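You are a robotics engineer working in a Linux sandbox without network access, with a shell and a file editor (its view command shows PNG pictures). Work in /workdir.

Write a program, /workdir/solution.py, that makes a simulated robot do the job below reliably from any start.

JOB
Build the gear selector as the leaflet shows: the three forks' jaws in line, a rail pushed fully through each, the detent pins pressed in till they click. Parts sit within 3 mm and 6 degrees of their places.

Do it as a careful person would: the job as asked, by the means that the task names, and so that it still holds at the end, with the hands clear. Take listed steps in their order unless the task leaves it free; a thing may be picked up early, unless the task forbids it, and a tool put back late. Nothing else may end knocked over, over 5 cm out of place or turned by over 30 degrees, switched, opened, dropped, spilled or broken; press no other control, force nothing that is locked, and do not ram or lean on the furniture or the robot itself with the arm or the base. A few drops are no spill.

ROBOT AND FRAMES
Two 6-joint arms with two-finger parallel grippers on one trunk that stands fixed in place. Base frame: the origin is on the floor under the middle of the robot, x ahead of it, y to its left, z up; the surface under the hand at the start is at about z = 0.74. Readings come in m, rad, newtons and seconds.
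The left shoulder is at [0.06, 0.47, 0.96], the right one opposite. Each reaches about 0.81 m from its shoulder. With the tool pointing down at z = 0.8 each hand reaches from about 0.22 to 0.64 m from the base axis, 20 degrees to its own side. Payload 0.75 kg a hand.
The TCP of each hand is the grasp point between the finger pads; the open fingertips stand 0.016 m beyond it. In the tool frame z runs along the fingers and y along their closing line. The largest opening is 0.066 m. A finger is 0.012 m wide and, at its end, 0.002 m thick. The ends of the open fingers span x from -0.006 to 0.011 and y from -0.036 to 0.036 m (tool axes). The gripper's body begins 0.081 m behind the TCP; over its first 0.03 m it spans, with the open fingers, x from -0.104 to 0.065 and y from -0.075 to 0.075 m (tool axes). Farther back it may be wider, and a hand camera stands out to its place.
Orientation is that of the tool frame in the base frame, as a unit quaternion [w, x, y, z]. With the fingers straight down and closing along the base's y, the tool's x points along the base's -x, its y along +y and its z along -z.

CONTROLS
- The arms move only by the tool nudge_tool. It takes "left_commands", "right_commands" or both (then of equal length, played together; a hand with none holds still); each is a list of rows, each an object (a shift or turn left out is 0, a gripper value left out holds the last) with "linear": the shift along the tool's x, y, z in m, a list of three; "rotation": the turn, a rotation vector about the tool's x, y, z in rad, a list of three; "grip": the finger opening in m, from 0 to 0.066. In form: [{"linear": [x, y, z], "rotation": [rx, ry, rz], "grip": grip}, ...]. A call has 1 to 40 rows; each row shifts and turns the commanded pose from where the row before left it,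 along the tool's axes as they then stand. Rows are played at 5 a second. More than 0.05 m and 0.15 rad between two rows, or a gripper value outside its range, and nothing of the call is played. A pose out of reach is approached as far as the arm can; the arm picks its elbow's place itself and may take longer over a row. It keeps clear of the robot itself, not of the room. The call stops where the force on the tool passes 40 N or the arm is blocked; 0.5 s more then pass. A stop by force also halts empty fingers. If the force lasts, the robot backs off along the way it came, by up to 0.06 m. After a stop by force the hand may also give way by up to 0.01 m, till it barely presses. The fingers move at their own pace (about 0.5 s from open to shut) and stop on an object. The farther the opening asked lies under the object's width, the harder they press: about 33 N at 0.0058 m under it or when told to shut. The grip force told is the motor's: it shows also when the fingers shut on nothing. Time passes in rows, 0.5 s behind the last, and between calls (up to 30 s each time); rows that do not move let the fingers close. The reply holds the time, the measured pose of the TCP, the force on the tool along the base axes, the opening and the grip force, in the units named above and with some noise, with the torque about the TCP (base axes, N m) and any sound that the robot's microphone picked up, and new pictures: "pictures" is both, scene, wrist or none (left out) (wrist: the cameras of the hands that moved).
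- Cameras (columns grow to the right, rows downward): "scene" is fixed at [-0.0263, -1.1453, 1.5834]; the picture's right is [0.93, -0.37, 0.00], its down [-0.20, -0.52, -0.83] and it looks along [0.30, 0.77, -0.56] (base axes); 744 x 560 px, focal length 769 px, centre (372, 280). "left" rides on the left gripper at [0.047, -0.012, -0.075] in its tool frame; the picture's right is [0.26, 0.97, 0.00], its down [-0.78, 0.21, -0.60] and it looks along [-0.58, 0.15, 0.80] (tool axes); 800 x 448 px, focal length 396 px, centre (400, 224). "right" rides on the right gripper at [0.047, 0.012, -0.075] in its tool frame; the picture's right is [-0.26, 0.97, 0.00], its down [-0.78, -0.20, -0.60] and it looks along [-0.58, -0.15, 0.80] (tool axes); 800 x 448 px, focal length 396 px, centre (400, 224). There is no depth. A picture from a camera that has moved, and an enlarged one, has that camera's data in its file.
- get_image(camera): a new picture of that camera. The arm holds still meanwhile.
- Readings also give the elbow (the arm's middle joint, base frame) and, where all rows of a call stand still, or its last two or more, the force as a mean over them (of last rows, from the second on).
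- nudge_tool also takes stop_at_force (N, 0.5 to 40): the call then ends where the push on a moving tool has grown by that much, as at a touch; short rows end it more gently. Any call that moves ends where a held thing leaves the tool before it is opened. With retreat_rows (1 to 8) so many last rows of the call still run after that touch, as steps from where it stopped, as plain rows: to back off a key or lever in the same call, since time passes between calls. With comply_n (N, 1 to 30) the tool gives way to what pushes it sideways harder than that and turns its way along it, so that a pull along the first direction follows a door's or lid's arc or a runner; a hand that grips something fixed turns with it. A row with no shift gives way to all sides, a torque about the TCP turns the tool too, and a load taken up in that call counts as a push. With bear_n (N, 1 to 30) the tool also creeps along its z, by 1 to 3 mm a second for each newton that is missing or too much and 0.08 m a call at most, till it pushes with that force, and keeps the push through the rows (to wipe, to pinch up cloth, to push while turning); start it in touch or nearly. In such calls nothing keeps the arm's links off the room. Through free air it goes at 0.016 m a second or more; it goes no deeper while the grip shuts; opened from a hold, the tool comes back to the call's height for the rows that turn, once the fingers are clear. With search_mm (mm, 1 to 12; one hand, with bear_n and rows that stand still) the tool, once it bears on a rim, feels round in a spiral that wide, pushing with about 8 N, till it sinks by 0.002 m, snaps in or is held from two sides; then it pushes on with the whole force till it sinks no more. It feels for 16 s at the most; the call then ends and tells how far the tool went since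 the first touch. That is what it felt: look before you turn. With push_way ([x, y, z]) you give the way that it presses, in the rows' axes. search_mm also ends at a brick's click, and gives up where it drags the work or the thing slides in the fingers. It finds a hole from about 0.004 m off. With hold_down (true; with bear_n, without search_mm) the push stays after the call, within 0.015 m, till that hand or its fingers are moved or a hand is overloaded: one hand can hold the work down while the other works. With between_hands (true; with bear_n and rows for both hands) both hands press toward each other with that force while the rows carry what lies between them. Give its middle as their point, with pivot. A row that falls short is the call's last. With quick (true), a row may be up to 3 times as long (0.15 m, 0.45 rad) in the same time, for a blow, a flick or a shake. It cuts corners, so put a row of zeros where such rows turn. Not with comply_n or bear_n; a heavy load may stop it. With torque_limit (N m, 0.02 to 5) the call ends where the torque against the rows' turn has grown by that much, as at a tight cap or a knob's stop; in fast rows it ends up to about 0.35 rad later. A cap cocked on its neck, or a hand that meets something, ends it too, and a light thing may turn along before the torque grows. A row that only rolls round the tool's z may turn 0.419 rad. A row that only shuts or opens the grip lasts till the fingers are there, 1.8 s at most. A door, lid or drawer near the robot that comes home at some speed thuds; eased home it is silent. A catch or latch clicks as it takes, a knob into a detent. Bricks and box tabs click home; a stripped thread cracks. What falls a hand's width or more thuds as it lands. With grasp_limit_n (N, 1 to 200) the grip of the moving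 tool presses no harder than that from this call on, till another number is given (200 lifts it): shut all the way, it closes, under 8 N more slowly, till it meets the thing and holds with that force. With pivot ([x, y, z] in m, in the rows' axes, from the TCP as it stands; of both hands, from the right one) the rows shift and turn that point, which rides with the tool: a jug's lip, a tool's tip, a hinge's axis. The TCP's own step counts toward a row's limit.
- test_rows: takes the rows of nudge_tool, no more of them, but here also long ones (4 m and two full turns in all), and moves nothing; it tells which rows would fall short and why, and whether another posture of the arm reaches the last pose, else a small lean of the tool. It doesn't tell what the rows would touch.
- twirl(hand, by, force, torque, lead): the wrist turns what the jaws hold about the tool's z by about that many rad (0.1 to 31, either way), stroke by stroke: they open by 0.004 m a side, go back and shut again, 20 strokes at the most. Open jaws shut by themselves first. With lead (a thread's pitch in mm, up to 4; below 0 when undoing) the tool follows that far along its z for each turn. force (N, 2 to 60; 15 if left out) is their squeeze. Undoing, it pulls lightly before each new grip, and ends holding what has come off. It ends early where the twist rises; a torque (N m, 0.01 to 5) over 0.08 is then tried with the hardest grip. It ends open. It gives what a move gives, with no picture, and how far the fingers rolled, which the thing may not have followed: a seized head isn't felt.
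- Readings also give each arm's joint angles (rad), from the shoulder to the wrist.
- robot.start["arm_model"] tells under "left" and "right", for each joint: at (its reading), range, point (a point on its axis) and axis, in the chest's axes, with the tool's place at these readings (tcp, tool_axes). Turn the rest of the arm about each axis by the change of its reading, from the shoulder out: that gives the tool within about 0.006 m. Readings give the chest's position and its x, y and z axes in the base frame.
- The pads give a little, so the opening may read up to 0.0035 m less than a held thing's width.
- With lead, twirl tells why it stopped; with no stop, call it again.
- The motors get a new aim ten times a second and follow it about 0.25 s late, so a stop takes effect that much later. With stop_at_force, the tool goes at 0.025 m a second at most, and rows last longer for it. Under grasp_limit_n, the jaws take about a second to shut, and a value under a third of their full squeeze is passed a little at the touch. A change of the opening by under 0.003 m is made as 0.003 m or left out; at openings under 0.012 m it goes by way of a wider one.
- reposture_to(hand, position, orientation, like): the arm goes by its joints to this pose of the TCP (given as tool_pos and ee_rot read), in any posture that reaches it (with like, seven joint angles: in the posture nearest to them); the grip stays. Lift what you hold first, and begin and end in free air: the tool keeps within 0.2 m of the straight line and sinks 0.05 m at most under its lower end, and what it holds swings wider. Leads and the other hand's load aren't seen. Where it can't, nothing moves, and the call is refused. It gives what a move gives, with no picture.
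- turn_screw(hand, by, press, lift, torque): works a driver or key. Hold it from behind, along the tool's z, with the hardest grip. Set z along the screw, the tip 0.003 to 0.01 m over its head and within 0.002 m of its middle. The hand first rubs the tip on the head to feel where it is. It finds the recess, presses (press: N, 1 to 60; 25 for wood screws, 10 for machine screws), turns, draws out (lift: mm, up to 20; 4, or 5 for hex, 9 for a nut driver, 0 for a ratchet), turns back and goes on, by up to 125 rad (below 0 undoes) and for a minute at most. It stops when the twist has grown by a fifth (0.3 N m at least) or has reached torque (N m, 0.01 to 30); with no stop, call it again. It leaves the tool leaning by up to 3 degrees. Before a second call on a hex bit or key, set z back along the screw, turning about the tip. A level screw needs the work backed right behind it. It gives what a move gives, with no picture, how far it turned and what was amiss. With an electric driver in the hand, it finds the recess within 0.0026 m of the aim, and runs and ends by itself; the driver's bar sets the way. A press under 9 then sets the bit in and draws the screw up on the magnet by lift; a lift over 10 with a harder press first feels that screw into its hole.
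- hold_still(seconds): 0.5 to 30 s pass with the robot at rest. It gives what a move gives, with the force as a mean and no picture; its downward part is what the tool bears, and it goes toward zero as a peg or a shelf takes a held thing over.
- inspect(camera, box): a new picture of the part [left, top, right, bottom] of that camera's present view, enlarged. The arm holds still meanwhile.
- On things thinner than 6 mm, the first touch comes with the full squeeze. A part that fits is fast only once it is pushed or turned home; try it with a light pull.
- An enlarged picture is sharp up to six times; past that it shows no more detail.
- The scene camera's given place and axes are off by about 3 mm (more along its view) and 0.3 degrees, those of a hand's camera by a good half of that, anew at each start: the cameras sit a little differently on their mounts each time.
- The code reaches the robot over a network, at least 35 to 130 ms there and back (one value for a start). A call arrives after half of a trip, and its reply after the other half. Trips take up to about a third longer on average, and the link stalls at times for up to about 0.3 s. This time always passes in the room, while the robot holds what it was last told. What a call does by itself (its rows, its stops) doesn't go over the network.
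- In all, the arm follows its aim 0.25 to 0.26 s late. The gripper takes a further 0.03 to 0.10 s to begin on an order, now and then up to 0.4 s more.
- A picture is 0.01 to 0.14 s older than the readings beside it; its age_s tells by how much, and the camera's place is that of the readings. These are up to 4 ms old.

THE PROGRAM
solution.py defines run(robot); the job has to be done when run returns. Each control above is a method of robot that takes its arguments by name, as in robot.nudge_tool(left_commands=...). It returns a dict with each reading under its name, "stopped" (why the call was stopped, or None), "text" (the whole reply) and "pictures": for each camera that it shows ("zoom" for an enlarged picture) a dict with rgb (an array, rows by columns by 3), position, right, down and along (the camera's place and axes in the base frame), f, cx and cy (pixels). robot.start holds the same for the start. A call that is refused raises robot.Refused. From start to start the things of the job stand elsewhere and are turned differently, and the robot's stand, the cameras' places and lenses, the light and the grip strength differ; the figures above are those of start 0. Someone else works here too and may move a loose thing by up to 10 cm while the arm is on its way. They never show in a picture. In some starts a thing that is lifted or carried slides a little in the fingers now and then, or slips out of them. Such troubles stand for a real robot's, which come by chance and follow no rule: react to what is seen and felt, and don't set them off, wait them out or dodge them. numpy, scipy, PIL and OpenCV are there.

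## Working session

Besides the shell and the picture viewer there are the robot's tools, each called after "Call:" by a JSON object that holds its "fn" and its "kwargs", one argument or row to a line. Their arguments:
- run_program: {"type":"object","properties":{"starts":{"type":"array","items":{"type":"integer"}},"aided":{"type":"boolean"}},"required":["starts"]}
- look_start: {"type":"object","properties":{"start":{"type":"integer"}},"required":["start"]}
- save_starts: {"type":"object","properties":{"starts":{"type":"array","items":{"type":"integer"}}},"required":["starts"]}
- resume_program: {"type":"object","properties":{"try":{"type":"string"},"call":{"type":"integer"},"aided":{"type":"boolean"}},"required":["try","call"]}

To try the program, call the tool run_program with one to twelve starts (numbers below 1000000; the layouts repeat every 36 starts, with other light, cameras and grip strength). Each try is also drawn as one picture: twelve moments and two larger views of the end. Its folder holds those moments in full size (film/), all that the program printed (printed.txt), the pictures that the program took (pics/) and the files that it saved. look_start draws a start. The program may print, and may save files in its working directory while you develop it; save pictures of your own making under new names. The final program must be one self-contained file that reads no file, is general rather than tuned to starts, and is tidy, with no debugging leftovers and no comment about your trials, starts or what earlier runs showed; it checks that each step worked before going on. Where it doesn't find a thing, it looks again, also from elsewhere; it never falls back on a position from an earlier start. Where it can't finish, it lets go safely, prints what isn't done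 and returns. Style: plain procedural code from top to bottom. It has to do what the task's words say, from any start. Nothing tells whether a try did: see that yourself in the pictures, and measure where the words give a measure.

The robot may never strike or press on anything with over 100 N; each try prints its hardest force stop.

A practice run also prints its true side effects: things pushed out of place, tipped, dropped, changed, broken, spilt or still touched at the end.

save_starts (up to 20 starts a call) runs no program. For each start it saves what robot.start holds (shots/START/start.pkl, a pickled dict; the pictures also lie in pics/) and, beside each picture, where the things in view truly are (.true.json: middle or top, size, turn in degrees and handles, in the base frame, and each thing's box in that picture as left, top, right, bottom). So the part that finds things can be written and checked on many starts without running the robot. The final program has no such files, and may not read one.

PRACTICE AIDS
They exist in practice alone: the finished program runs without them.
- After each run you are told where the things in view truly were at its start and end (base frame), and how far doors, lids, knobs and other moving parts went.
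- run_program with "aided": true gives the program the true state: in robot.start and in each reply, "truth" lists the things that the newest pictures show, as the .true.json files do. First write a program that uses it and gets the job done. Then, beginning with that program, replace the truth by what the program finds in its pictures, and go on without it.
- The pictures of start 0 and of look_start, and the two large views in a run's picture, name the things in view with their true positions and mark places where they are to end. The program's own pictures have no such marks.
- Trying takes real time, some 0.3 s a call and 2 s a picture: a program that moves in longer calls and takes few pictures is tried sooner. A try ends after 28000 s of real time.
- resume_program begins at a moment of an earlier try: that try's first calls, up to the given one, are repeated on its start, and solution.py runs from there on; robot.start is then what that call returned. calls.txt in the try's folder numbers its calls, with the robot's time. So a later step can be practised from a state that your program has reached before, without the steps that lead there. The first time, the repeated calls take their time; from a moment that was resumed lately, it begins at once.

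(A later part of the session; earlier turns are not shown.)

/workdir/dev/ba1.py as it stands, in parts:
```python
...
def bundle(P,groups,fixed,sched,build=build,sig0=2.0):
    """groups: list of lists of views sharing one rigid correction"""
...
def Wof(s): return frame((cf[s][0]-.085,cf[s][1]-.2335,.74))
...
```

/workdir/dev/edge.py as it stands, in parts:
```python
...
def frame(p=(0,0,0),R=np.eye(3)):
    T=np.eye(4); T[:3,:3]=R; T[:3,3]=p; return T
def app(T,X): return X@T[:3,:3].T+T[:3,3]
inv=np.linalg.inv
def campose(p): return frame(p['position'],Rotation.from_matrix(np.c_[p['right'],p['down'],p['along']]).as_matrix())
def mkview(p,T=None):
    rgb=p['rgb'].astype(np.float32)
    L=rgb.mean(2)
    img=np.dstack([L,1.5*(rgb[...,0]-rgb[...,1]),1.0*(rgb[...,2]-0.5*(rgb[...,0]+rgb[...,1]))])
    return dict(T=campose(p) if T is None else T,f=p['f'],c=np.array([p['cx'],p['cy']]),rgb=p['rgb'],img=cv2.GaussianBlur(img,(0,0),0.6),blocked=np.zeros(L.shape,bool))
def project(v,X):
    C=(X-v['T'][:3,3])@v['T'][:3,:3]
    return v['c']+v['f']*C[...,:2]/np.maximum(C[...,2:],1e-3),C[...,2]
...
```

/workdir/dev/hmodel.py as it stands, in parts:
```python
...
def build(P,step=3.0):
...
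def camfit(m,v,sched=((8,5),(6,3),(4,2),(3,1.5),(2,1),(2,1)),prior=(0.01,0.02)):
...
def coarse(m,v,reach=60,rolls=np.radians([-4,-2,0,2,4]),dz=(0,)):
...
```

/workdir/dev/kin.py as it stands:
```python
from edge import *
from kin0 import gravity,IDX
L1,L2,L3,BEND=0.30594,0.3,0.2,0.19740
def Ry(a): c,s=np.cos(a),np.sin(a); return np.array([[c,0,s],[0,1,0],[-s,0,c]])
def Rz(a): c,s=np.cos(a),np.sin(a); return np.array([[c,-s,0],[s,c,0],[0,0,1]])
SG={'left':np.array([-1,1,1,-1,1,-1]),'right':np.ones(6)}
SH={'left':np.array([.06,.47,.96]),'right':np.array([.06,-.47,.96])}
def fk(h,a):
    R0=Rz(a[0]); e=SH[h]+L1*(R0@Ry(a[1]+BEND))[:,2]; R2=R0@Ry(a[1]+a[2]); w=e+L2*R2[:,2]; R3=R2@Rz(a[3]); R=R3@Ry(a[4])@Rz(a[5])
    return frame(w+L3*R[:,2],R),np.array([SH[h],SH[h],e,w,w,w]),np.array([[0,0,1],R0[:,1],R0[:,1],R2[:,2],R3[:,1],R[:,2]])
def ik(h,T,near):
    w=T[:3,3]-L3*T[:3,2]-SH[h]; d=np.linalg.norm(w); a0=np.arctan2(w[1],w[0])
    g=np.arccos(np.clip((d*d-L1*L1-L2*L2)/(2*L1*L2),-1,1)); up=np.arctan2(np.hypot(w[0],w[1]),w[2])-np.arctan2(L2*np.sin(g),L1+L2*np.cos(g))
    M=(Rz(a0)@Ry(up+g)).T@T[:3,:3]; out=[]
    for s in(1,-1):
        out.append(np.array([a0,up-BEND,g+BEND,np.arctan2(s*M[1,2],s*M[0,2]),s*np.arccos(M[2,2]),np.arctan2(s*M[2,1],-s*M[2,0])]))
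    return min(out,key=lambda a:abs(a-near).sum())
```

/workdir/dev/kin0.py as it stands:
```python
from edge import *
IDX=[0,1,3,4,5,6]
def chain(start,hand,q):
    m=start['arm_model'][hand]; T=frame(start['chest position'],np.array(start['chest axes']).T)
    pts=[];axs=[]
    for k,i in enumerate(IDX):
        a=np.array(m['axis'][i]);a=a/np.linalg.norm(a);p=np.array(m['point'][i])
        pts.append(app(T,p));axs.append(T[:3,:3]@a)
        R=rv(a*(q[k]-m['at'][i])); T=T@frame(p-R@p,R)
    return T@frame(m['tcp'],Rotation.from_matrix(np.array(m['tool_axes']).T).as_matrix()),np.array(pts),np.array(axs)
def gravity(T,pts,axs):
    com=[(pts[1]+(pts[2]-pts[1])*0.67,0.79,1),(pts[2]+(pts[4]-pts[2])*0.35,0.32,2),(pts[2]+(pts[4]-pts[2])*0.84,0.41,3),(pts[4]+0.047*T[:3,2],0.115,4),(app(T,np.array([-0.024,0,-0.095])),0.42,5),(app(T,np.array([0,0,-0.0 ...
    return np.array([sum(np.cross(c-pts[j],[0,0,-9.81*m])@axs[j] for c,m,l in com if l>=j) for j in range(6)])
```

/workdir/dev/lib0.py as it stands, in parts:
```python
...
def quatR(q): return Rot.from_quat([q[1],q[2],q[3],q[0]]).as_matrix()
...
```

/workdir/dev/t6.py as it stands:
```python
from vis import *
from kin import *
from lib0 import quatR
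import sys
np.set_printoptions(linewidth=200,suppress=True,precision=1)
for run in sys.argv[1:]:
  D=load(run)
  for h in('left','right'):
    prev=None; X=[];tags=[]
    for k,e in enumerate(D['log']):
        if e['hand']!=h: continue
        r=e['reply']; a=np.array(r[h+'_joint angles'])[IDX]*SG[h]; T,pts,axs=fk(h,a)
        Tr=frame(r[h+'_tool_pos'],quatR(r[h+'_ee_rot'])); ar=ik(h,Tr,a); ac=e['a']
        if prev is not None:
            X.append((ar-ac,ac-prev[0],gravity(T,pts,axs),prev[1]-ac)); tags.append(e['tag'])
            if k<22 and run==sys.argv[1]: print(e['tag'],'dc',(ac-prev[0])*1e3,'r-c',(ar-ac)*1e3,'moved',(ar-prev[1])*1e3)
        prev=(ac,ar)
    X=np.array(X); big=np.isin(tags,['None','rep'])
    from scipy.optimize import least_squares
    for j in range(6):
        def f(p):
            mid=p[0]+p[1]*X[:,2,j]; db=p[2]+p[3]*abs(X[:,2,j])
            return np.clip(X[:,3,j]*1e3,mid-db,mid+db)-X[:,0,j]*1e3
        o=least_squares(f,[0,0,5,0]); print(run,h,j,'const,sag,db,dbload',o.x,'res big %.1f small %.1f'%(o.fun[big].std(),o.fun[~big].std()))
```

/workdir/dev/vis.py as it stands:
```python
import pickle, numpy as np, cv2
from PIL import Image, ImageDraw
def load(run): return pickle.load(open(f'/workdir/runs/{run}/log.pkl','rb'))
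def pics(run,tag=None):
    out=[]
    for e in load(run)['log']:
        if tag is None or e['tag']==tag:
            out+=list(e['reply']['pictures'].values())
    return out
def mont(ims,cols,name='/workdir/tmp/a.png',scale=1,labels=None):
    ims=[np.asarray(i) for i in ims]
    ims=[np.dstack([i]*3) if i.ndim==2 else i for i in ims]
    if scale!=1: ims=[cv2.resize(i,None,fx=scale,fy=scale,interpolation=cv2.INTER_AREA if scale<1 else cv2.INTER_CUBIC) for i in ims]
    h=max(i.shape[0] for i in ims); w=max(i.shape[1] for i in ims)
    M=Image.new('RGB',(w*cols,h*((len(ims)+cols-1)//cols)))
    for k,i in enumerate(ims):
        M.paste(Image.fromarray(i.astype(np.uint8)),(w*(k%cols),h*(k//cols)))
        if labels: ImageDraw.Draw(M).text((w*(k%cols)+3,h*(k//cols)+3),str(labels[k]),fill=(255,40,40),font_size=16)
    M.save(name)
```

Call:
{"fn": "run_program", "kwargs": {
  "starts": [4,7]
}}

```text
start 4: the program ran to its end; ended at 258 s after 176 calls; force stops 0; side effects: none; picture: runs/008_start4/film.png
truly, at the start (base frame, m): cranked fork middle [0.505, 0.176, 0.799], turned 0.0 degrees; straight fork middle [0.422, 0.275, 0.795], turned -45.0 degrees; cranked fork middle [0.565, 0.176, 0.799], turned 0.0 degrees; shift rail middle [0.538, -0.146, 0.749], turned -95.0 degrees; shift rail middle [0.404, -0.327, 0.747], turned -113.0 degrees; shift rail middle [0.604, -0.049, 0.747], turned -82.0 degrees; detent pin middle [0.305, 0.135, 0.749], turned 137.0 degrees; detent pin middle [0.652, 0.19, 0.749], turned -91.0 degrees; detent pin middle [0.277, 0.236, 0.749], turned -44.0 degrees
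truly, at the end (base frame, m): cranked fork middle [0.505, 0.176, 0.799], turned 0.0 degrees; straight fork middle [0.422, 0.275, 0.795], turned -45.0 degrees; cranked fork middle [0.565, 0.176, 0.799], turned 0.0 degrees; shift rail middle [0.538, -0.146, 0.749], turned -95.0 degrees; shift rail middle [0.604, -0.049, 0.747], turned -82.0 degrees; detent pin middle [0.305, 0.135, 0.749], turned 137.0 degrees; detent pin middle [0.652, 0.19, 0.749], turned -91.0 degrees; detent pin middle [0.277, 0.236, 0.749], turned -44.0 degrees; leaflet middle [0.786, -0.16, 0.873], turned -103.0 degrees
rep 1.6 None
0.7 every row is in reach
0.6 every row is in reach
0.5 every row is in reach
0.4 every row is in reach
0.3 every row is in reach
0.22 every row is in reach
rep 28.4 None
rep 60.0 None
rep 91.3 None
rep 122.9 None
rep 129.0 None
rep 130.7 None
0.7 every row is in reach
0.6 every row is in reach
0.5 every row is in reach
0.4 every row is in reach
0.3 every row is in reach
0.22 every row is in reach
rep 158.3 None
rep 189.5 None
rep 218.8 None
rep 252.0 None
rep 258.1 None

start 7: the program ran to its end; ended at 245 s after 176 calls; force stops 0; side effects: none; picture: runs/008_start7/film.png
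truly, at the start (base frame, m): cranked fork middle [0.505, 0.175, 0.799], turned 0.0 degrees; straight fork middle [0.274, -0.042, 0.795], turned 179.0 degrees; cranked fork middle [0.565, 0.175, 0.799], turned 0.0 degrees; shift rail middle [0.456, -0.293, 0.747], turned 72.0 degrees; shift rail middle [0.55, -0.331, 0.762], turned -90.0 degrees; shift rail middle [0.592, -0.331, 0.762], turned -90.0 degrees; detent pin middle [0.6, 0.058, 0.749], turned -175.0 degrees; detent pin middle [0.385, 0.272, 0.749], turned 105.0 degrees; detent pin middle [0.559, 0.269, 0.749], turned 118.0 degrees
truly, at the end (base frame, m): cranked fork middle [0.505, 0.175, 0.799], turned 0.0 degrees; straight fork middle [0.274, -0.042, 0.795], turned 179.0 degrees; cranked fork middle [0.565, 0.175, 0.799], turned 0.0 degrees; shift rail middle [0.456, -0.293, 0.747], turned 72.0 degrees; shift rail middle [0.55, -0.331, 0.762], turned -90.0 degrees; shift rail middle [0.592, -0.331, 0.762], turned -90.0 degrees; detent pin middle [0.6, 0.058, 0.749], turned -175.0 degrees; detent pin middle [0.385, 0.272, 0.749], turned 105.0 degrees; detent pin middle [0.559, 0.269, 0.749], turned 118.0 degrees; leaflet middle [0.78, -0.183, 0.873], turned -91.0 degrees
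rep 1.6 None
0.7 every row is in reach
0.6 every row is in reach
0.5 every row is in reach
0.4 every row is in reach
0.3 every row is in reach
0.22 every row is in reach
rep 26.7 None
rep 57.2 None
rep 86.9 None
rep 117.0 None
rep 122.7 None
rep 124.3 None
0.7 every row is in reach
0.6 every row is in reach
0.5 every row is in reach
0.4 every row is in reach
0.3 every row is in reach
0.22 every row is in reach
rep 150.2 None
rep 180.0 None
rep 207.9 None
rep 239.7 None
rep 245.4 None
```

```bash
cd /workdir/dev; python3 t6.py 008_start4 008_start7
```

```text
None dc [-143.   -81.4  245.6 -571.3 -179.9  365.7] r-c [ 3.4 39.8 -6.2  9.8 11.3 -7.3] moved [-137.3  -46.6  239.3 -561.7 -174.5  362.3]
0 dc [0. 0. 0. 0. 0. 0.] r-c [ 3.3 39.2 -5.3  9.8 11.1 -7.3] moved [-0.1 -0.6  0.8 -0.  -0.3  0. ]
0.03 dc [-4.  10.2 -4.6  8.  28.  11. ] r-c [ 3.4 27.8  2.7  3.2 -0.  -5.6] moved [-3.9 -1.2  3.4  1.4 16.9 12.7]
0.015 dc [-3.3 -9.4 -4.6  0.3 11.7  8.3] r-c [ 2.8 35.9  6.   3.3 -5.7 -5.1] moved [-3.9 -1.3 -1.4  0.5  6.1  8.7]
0.008 dc [-2.9  6.8 -0.5  3.1 -6.3 -6.3] r-c [ 3.4 29.2  6.1  0.6  1.5 -1.5] moved [-2.3  0.1 -0.3  0.4  0.9 -2.7]
None dc [ 350.8  172.  -124.2  334.5 -126.2 -832.7] r-c [-2.4  3.  14.2 -0.7  3.6  7.6] moved [ 345.   145.9 -116.1  333.2 -124.1 -823.5]
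0 dc [0. 0. 0. 0. 0. 0.] r-c [-2.2  3.9 12.3 -0.7  4.7  7.6] moved [ 0.2  0.8 -1.9  0.1  1.1 -0.1]
0.03 dc [ -6.9  28.4   5.5  16.   -5.6 -18.2] r-c [ 2.   0.6  6.  -3.6 -0.1  0.2] moved [ -2.7  25.2  -0.7  13.  -10.4 -25.6]
0.015 dc [ -9.8  -9.6   3.1 -11.6 -14.4  10. ] r-c [ 1.6 14.2  1.8  4.9  4.1 -3.5] moved [-10.3   4.   -1.1  -3.1 -10.2   6.3]
0.008 dc [-6.4 -0.8 -0.2  1.9  0.1  7. ] r-c [ 4.5 14.4  3.2 -1.9  3.4  0.8] moved [-3.4 -0.6  1.2 -4.9 -0.6 11.2]
None dc [-24.2  50.7 -91.2 228.3 550.2  17.9] r-c [ 0.8  3.2 11.8 -4.1 -9.  -3.3] moved [-28.   39.6 -82.6 226.1 537.8  13.8]
0 dc [0. 0. 0. 0. 0. 0.] r-c [ 0.1  3.6 11.  -2.3 -8.4 -3.7] moved [-0.7  0.3 -0.8  1.8  0.6 -0.4]
0.03 dc [-29.2 -12.2 -29.4  19.6 -23.4 -26.6] r-c [ 1.2 15.4  8.1 -2.1  4.7  5. ] moved [-28.1  -0.4 -32.3  19.8 -10.3 -17.8]
0.015 dc [ 14.5  -1.6  -5.4 -13.5  -3.3  -4. ] r-c [-2.9 15.8  7.9  2.1  6.1  5.9] moved [10.4 -1.2 -5.6 -9.3 -2.  -3.2]
0.008 dc [ 0.4 -7.9 -5.6 -4.6 -1.  -3.2] r-c [-0.3 26.1  8.6 -0.8  5.7  4.3] moved [ 3.   2.5 -5.  -7.5 -1.3 -4.8]
rep dc [  -67.8  -238.4   362.1   636.  -1058.8     5.6] r-c [ -0.9  40.8  -0.1   7.1  10.3 -12.1] moved [  -68.5  -223.8   353.4   643.8 -1054.1   -10.7]
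0 dc [0. 0. 0. 0. 0. 0.] r-c [-1.2 38.9  1.5  3.5  4.1 -7.5] moved [-0.2 -1.9  1.5 -3.6 -6.3  4.6]
0.03 dc [ 24.2  22.   17.6 -26.8  28.6   6.9] r-c [-1.5 16.3  2.6  3.1 -1.4 -0.6] moved [ 23.8  -0.5  18.7 -27.2  23.2  13.8]
0.015 dc [-12.4  -7.4   3.6  -3.4  -1.6   9.1] r-c [ 5.4 23.2  6.6 -3.1 -5.1 -0.9] moved [-5.5 -0.4  7.6 -9.6 -5.3  8.8]
0.008 dc [ 5.2  0.7  4.7 -1.5  7.6  1.7] r-c [-2.  22.7  5.8  4.8 -5.8 -5.7] moved [-2.3  0.2  3.9  6.4  6.9 -3.1]
None dc [ 195.7 -232.7  -55.6 -531.7  750.5  -44. ] r-c [-2.6 30.  10.6  1.7 -1.2  0. ] moved [ 195.1 -225.5  -50.7 -534.8  755.   -38.4]
008_start4 left 0 const,sag,db,dbload [ 0.  -0.   2.2  0. ] res big 1.2 small 1.4
008_start4 left 1 const,sag,db,dbload [-5.8  4.8 10.5  1.6] res big 2.8 small 1.4
008_start4 left 2 const,sag,db,dbload [-0.3  1.6 16.2 -3.2] res big 3.9 small 2.8
008_start4 left 3 const,sag,db,dbload [ 0.  11.7  0.9  7. ] res big 3.6 small 2.8
008_start4 left 4 const,sag,db,dbload [ 0.5  4.3  5.4 -2. ] res big 3.2 small 3.1
008_start4 left 5 const,sag,db,dbload [-0.5  9.   3.5 -9.2] res big 5.1 small 3.2
008_start4 right 0 const,sag,db,dbload [0.2 0.  2.7 0. ] res big 1.6 small 1.2
008_start4 right 1 const,sag,db,dbload [9.8 2.  4.9 2.2] res big 2.1 small 1.6
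008_start4 right 2 const,sag,db,dbload [18.6 -3.6  9.  -0.7] res big 3.5 small 2.8
008_start4 right 3 const,sag,db,dbload [-1.   7.8  3.   1.1] res big 4.0 small 2.9
008_start4 right 4 const,sag,db,dbload [-0.9  8.6  3.3 -1.5] res big 3.4 small 3.2
008_start4 right 5 const,sag,db,dbload [ 0.6 -2.9  4.2 -5.8] res big 3.7 small 2.9
008_start7 left 0 const,sag,db,dbload [-0.3  0.   2.8  0. ] res big 1.9 small 1.6
008_start7 left 1 const,sag,db,dbload [3.  2.8 9.1 1.3] res big 4.1 small 1.0
008_start7 left 2 const,sag,db,dbload [-10.3   4.6   0.1   1.8] res big 2.6 small 2.3
008_start7 left 3 const,sag,db,dbload [ 0.1 13.8  1.8  6.8] res big 5.6 small 4.3
008_start7 left 4 const,sag,db,dbload [ 0.3  5.3  2.9 -0.8] res big 2.9 small 2.9
008_start7 left 5 const,sag,db,dbload [-0.1 11.8  3.7 -6.1] res big 5.4 small 3.5
008_start7 right 0 const,sag,db,dbload [-0.1  0.   2.5  0. ] res big 1.2 small 1.0
008_start7 right 1 const,sag,db,dbload [ 1.8  3.2 13.3  1.1] res big 1.6 small 1.3
008_start7 right 2 const,sag,db,dbload [11.2 -1.1  5.2  1.1] res big 3.2 small 2.9
008_start7 right 3 const,sag,db,dbload [0.3 8.6 2.6 0.9] res big 3.2 small 2.5
008_start7 right 4 const,sag,db,dbload [-0.7  4.   4.8 -1.3] res big 2.9 small 3.0
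008_start7 right 5 const,sag,db,dbload [ 0.1 -0.1  2.7 -7. ] res big 2.8 small 2.6
```

```bash
cd /workdir/dev; cat >> vis.py <<'E'
def ortho(v,T,x0,x1,y0,y1,k=5,step=10):
    from edge import project,app
    xs,ys=np.meshgrid(np.arange(x0,x1,1/k),np.arange(y1,y0,-1/k)); u,_=project(v,app(T,np.dstack([xs,ys,0*xs])/1e3))
    im=cv2.remap(v['rgb'],(u[...,0]-.5).astype('f'),(u[...,1]-.5).astype('f'),cv2.INTER_CUBIC)
    for x in range(x0,x1,step):
        for y in range(y1,y0,-step): cv2.circle(im,((x-x0)*k,(y1-y)*k),1,(255,0,0),-1)
    for x in range(x0,x1,2*step): cv2.putText(im,str(x),((x-x0)*k,12),0,.4,(255,255,0))
    for y in range(y1,y0,-2*step): cv2.putText(im,str(y),(0,(y1-y)*k),0,.4,(255,255,0))
    return im
E
cat > t7.py <<'E'
from ba1 import *
from kin import Rz
P,V=pickle.load(open('/workdir/tmp/t3.pkl','rb')); m=build(P)
G={}
for s in (1,2,13,14,8,10,22,4):
    L=load(f'006_start{s}')['log']; g=[]
    for e in L:
        for p in e['reply']['pictures'].values():
            v=mkview(p,inv(Wof(s))@campose(p)); v['tag']=e['tag']; g.append(v)
    v=g[0]; coarse(m,v,15,[0]); q=camfit(m,v,prior=(0.004,0.006))
    for w in g: w['T']=v['T'].copy()
    bundle(dict(P),[g],list(P)[1:],[(3,1.5)]*3+[(2,1)]*3,sig0=0.01)
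    for w in g: w['T']=frame((0,0,0.0008))@w['T']
    G[s]=g
pickle.dump(G,open('/workdir/tmp/G.pkl','wb'))
def get(s,t,i=0): return [v for v in G[s] if v['tag']==t][i]
XZ=np.array([[1,0,0],[0,0,-1],[0,1,0.]])
def fr(s,x,y,yaw,off): return inv(Wof(s))@frame((x,y,.74),Rz(np.radians(yaw)))@frame((0,off,0),XZ)
ims=[ortho(get(1,'straight'),fr(1,.558,.081,-163-90,0.004),-50,50,-10,120),ortho(get(1,'straight'),fr(1,.558,.081,-163-90,0.012),-50,50,-10,120),
 ortho(get(13,'forks'),frame((.081,.2064,.004),Rz(np.pi/2)@XZ),-30,90,-10,120),ortho(get(13,'forks'),frame((.073,.2064,.004),Rz(np.pi/2)@XZ),-30,90,-10,120)]
ims+=[ortho(get(14,'pin',1),inv(Wof(14))@frame((.553,-.013,.749),Rz(np.radians(-36))),-20,20,-15,15,15,5),ortho(get(1,'scene'),inv(Wof(1))@frame((.46,-.239,.747),Rz(np.radians(25))),-30,30,-120,120,3)]
mont(ims,3)
E
python3 t7.py
```

```text
0.15547653694453026 px=75.78
0.4381370987939452 px=75.78
0.4110873134761269 px=75.78
0.43341360755765607 px=75.78
0.38620231753045475 px=75.78
0.3350693865973431 px=75.78
0.3342254883836221 px=75.78
0.14169962599296124 px=75.78
```

View /workdir/tmp/a.png

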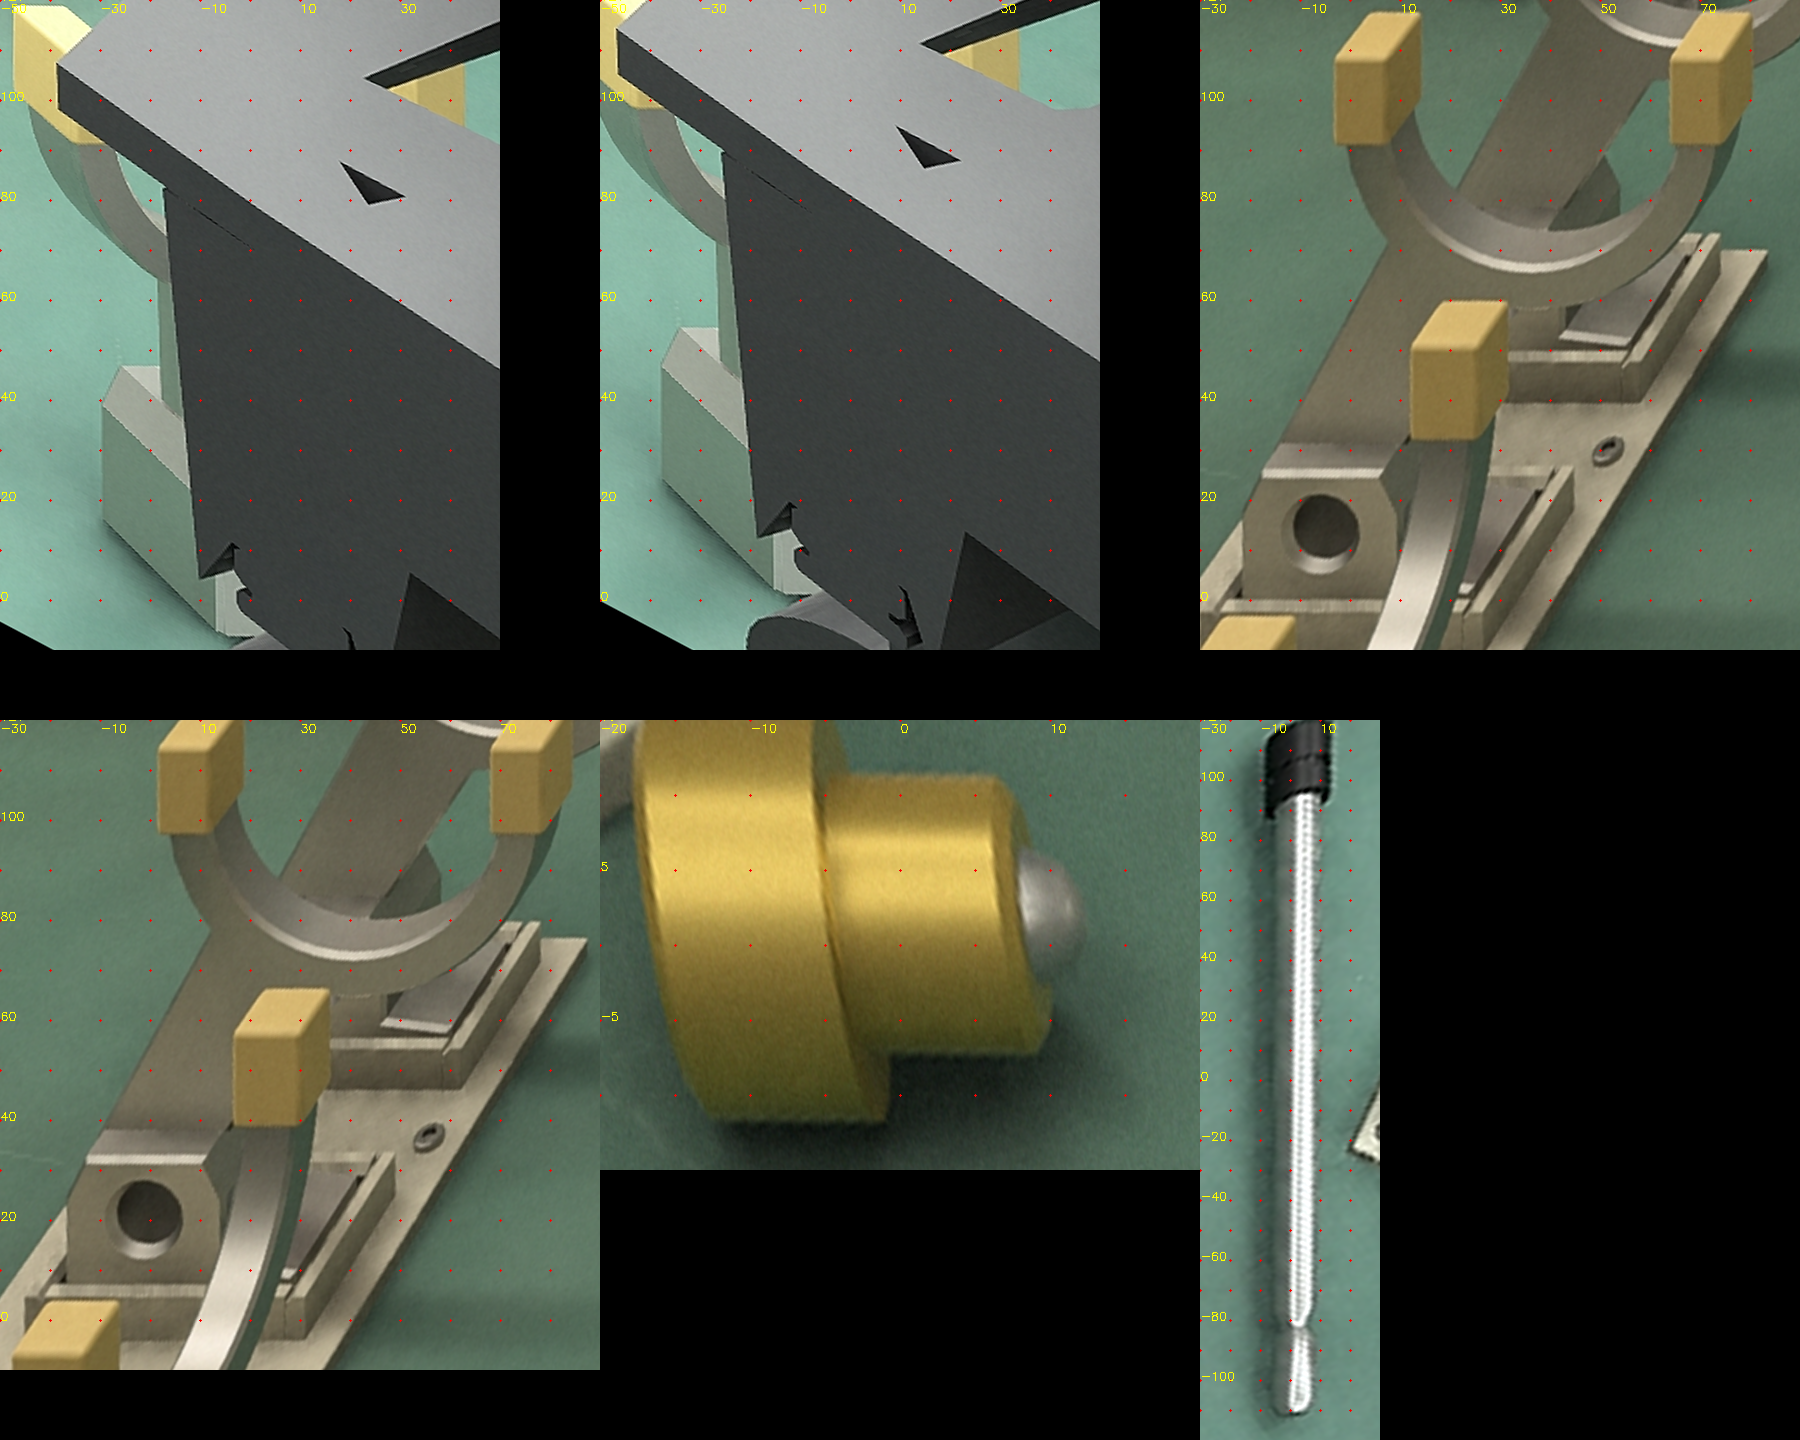

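```bash
cd /workdir/dev; cat > t8.py <<'E'
from vis import *
import kin, json
from kin import *
from lib0 import quatR
from scipy.optimize import least_squares
np.set_printoptions(linewidth=200,suppress=True,precision=4)
E=[(run,e) for run in('008_start4','008_start7') for e in load(run)['log']]
def f(p):
    kin.L1,kin.L2,kin.L3,kin.BEND=p[:4]; kin.SH={'left':np.array([p[4],p[5],p[6]]),'right':np.array([p[4],-p[5],p[6]])}; r=[]
    for run,e in E:
        h=e['hand'];x=e['reply']; a=np.array(x[h+'_joint angles'])[IDX]*SG[h]; T,pts,_=fk(h,a)
        r+=list(T[:3,3]-x[h+'_tool_pos'])+list(pts[2]-x[h+'_elbow'])
    return np.array(r)
o=least_squares(f,[.306,.3,.2,.1974,.06,.47,.96]); print(o.x,o.fun.std()); f(o.x)
for run in('008_start4','008_start7'):
  for h in('left','right'):
    X=[]
    for rr,e in E:
        if rr!=run or e['hand']!=h or e['tag']=='rep': continue
        r=e['reply']; a=np.array(r[h+'_joint angles'])[IDX]*SG[h]; T,pts,axs=fk(h,a)
        J=np.r_[np.cross(axs,T[:3,3]-pts).T,axs.T]; ar=ik(h,frame(r[h+'_tool_pos'],quatR(r[h+'_ee_rot'])),a)
        X.append((e['a']-ar,J.T@np.r_[r[h+'_ft_force'],r[h+'_torque']],gravity(T,pts,axs)))
    X=np.array(X); out=[]
    for j in range(6):
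        A=np.c_[X[:,0,j],X[:,2,j],np.ones(len(X))]; c=np.linalg.lstsq(A,X[:,1,j],rcond=None)[0]; out.append(f'k={c[0]:.0f} g={c[1]:.2f} c={c[2]:.2f} res={np.std(A@c-X[:,1,j]):.2f}/{X[:,1,j].std():.2f}')
    print(run,h,' | '.join(out))
for s in(5,12,21):
    for t in json.load(open(f'/workdir/shots/{s}/pics/000_scene.true.json'))['things']+json.load(open(f'/workdir/shots/{s}/pics/000_left.true.json'))['things']+json.load(open(f'/workdir/shots/{s}/pics/000_right.true.json'))['things']:
        if t['name']=='leaflet': print(s,t)
mont([pickle.load(open(f'/workdir/shots/{s}/start.pkl','rb'))['pictures']['scene']['rgb'] for s in(5,20,26,34)],2)
E
python3 t8.py
```

```text
[0.3059 0.3001 0.1997 0.1959 0.06   0.47   0.9599] 0.0003064026253304599
008_start4 left k=-96 g=0.00 c=0.00 res=0.37/0.44 | k=-33 g=-0.08 c=0.13 res=0.65/0.79 | k=-196 g=-0.06 c=-0.40 res=0.86/1.26 | k=-6 g=0.13 c=-0.00 res=0.15/0.16 | k=-21 g=0.07 c=0.07 res=0.83/0.84 | k=-2 g=-0.04 c=0.00 res=0.03/0.03
008_start4 right k=-65 g=0.00 c=0.06 res=0.53/0.56 | k=-5 g=-0.14 c=0.98 res=0.89/0.90 | k=-237 g=0.13 c=-1.95 res=1.32/1.94 | k=-11 g=-0.11 c=-0.02 res=0.16/0.16 | k=-27 g=0.26 c=-0.50 res=1.30/1.31 | k=-3 g=-0.23 c=-0.01 res=0.03/0.03
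008_start7 left k=-55 g=0.00 c=-0.04 res=0.42/0.45 | k=-49 g=0.11 c=-1.16 res=0.71/0.90 | k=-177 g=-1.02 c=2.89 res=0.92/1.32 | k=-5 g=0.15 c=-0.03 res=0.16/0.16 | k=-77 g=-0.71 c=0.22 res=0.79/0.85 | k=-0 g=-0.09 c=-0.00 res=0.03/0.03
008_start7 right k=-90 g=0.00 c=0.10 res=0.49/0.54 | k=-7 g=-0.05 c=0.52 res=0.80/0.81 | k=-212 g=-0.36 c=-0.34 res=0.95/1.88 | k=-1 g=-0.03 c=-0.06 res=0.17/0.17 | k=39 g=0.87 c=-0.56 res=1.27/1.29 | k=-2 g=-0.05 c=0.00 res=0.03/0.03
5 {'name': 'leaflet', 'centre': [0.75, -0.128, 0.873], 'size': [0.42, 0.193, 0.265], 'yaw': -90.0, 'tilt': 0, 'foot_top_z': [0.74, 1.005], 'box': [176, 40, 390, 259]}
5 {'name': 'leaflet', 'centre': [0.75, -0.128, 0.873], 'size': [0.42, 0.193, 0.265], 'yaw': -90.0, 'tilt': 0, 'foot_top_z': [0.74, 1.005], 'box': [0, 245, 93, 294]}
5 {'name': 'leaflet', 'centre': [0.75, -0.128, 0.873], 'size': [0.42, 0.193, 0.265], 'yaw': -90.0, 'tilt': 0, 'foot_top_z': [0.74, 1.005], 'box': [268, 289, 680, 448]}
12 {'name': 'leaflet', 'centre': [0.735, 0.132, 0.873], 'size': [0.42, 0.193, 0.265], 'yaw': -98.0, 'tilt': 0, 'foot_top_z': [0.74, 1.005], 'box': [164, 163, 343, 371]}
12 {'name': 'leaflet', 'centre': [0.735, 0.132, 0.873], 'size': [0.42, 0.193, 0.265], 'yaw': -98.0, 'tilt': 0, 'foot_top_z': [0.74, 1.005], 'box': [0, 203, 370, 448]}
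12 {'name': 'leaflet', 'centre': [0.735, 0.132, 0.873], 'size': [0.42, 0.193, 0.265], 'yaw': -98.0, 'tilt': 0, 'foot_top_z': [0.74, 1.005], 'box': [486, 263, 800, 448]}
21 {'name': 'leaflet', 'centre': [0.658, -0.267, 0.873], 'size': [0.42, 0.193, 0.265], 'yaw': -91.0, 'tilt': 0, 'foot_top_z': [0.74, 1.005], 'box': [433, 60, 744, 385]}
21 {'name': 'leaflet', 'centre': [0.658, -0.267, 0.873], 'size': [0.42, 0.193, 0.265], 'yaw': -91.0, 'tilt': 0, 'foot_top_z': [0.74, 1.005], 'box': [0, 208, 265, 448]}
21 {'name': 'leaflet', 'centre': [0.658, -0.267, 0.873], 'size': [0.42, 0.193, 0.265], 'yaw': -91.0, 'tilt': 0, 'foot_top_z': [0.74, 1.005], 'box': [356, 153, 800, 448]}
```

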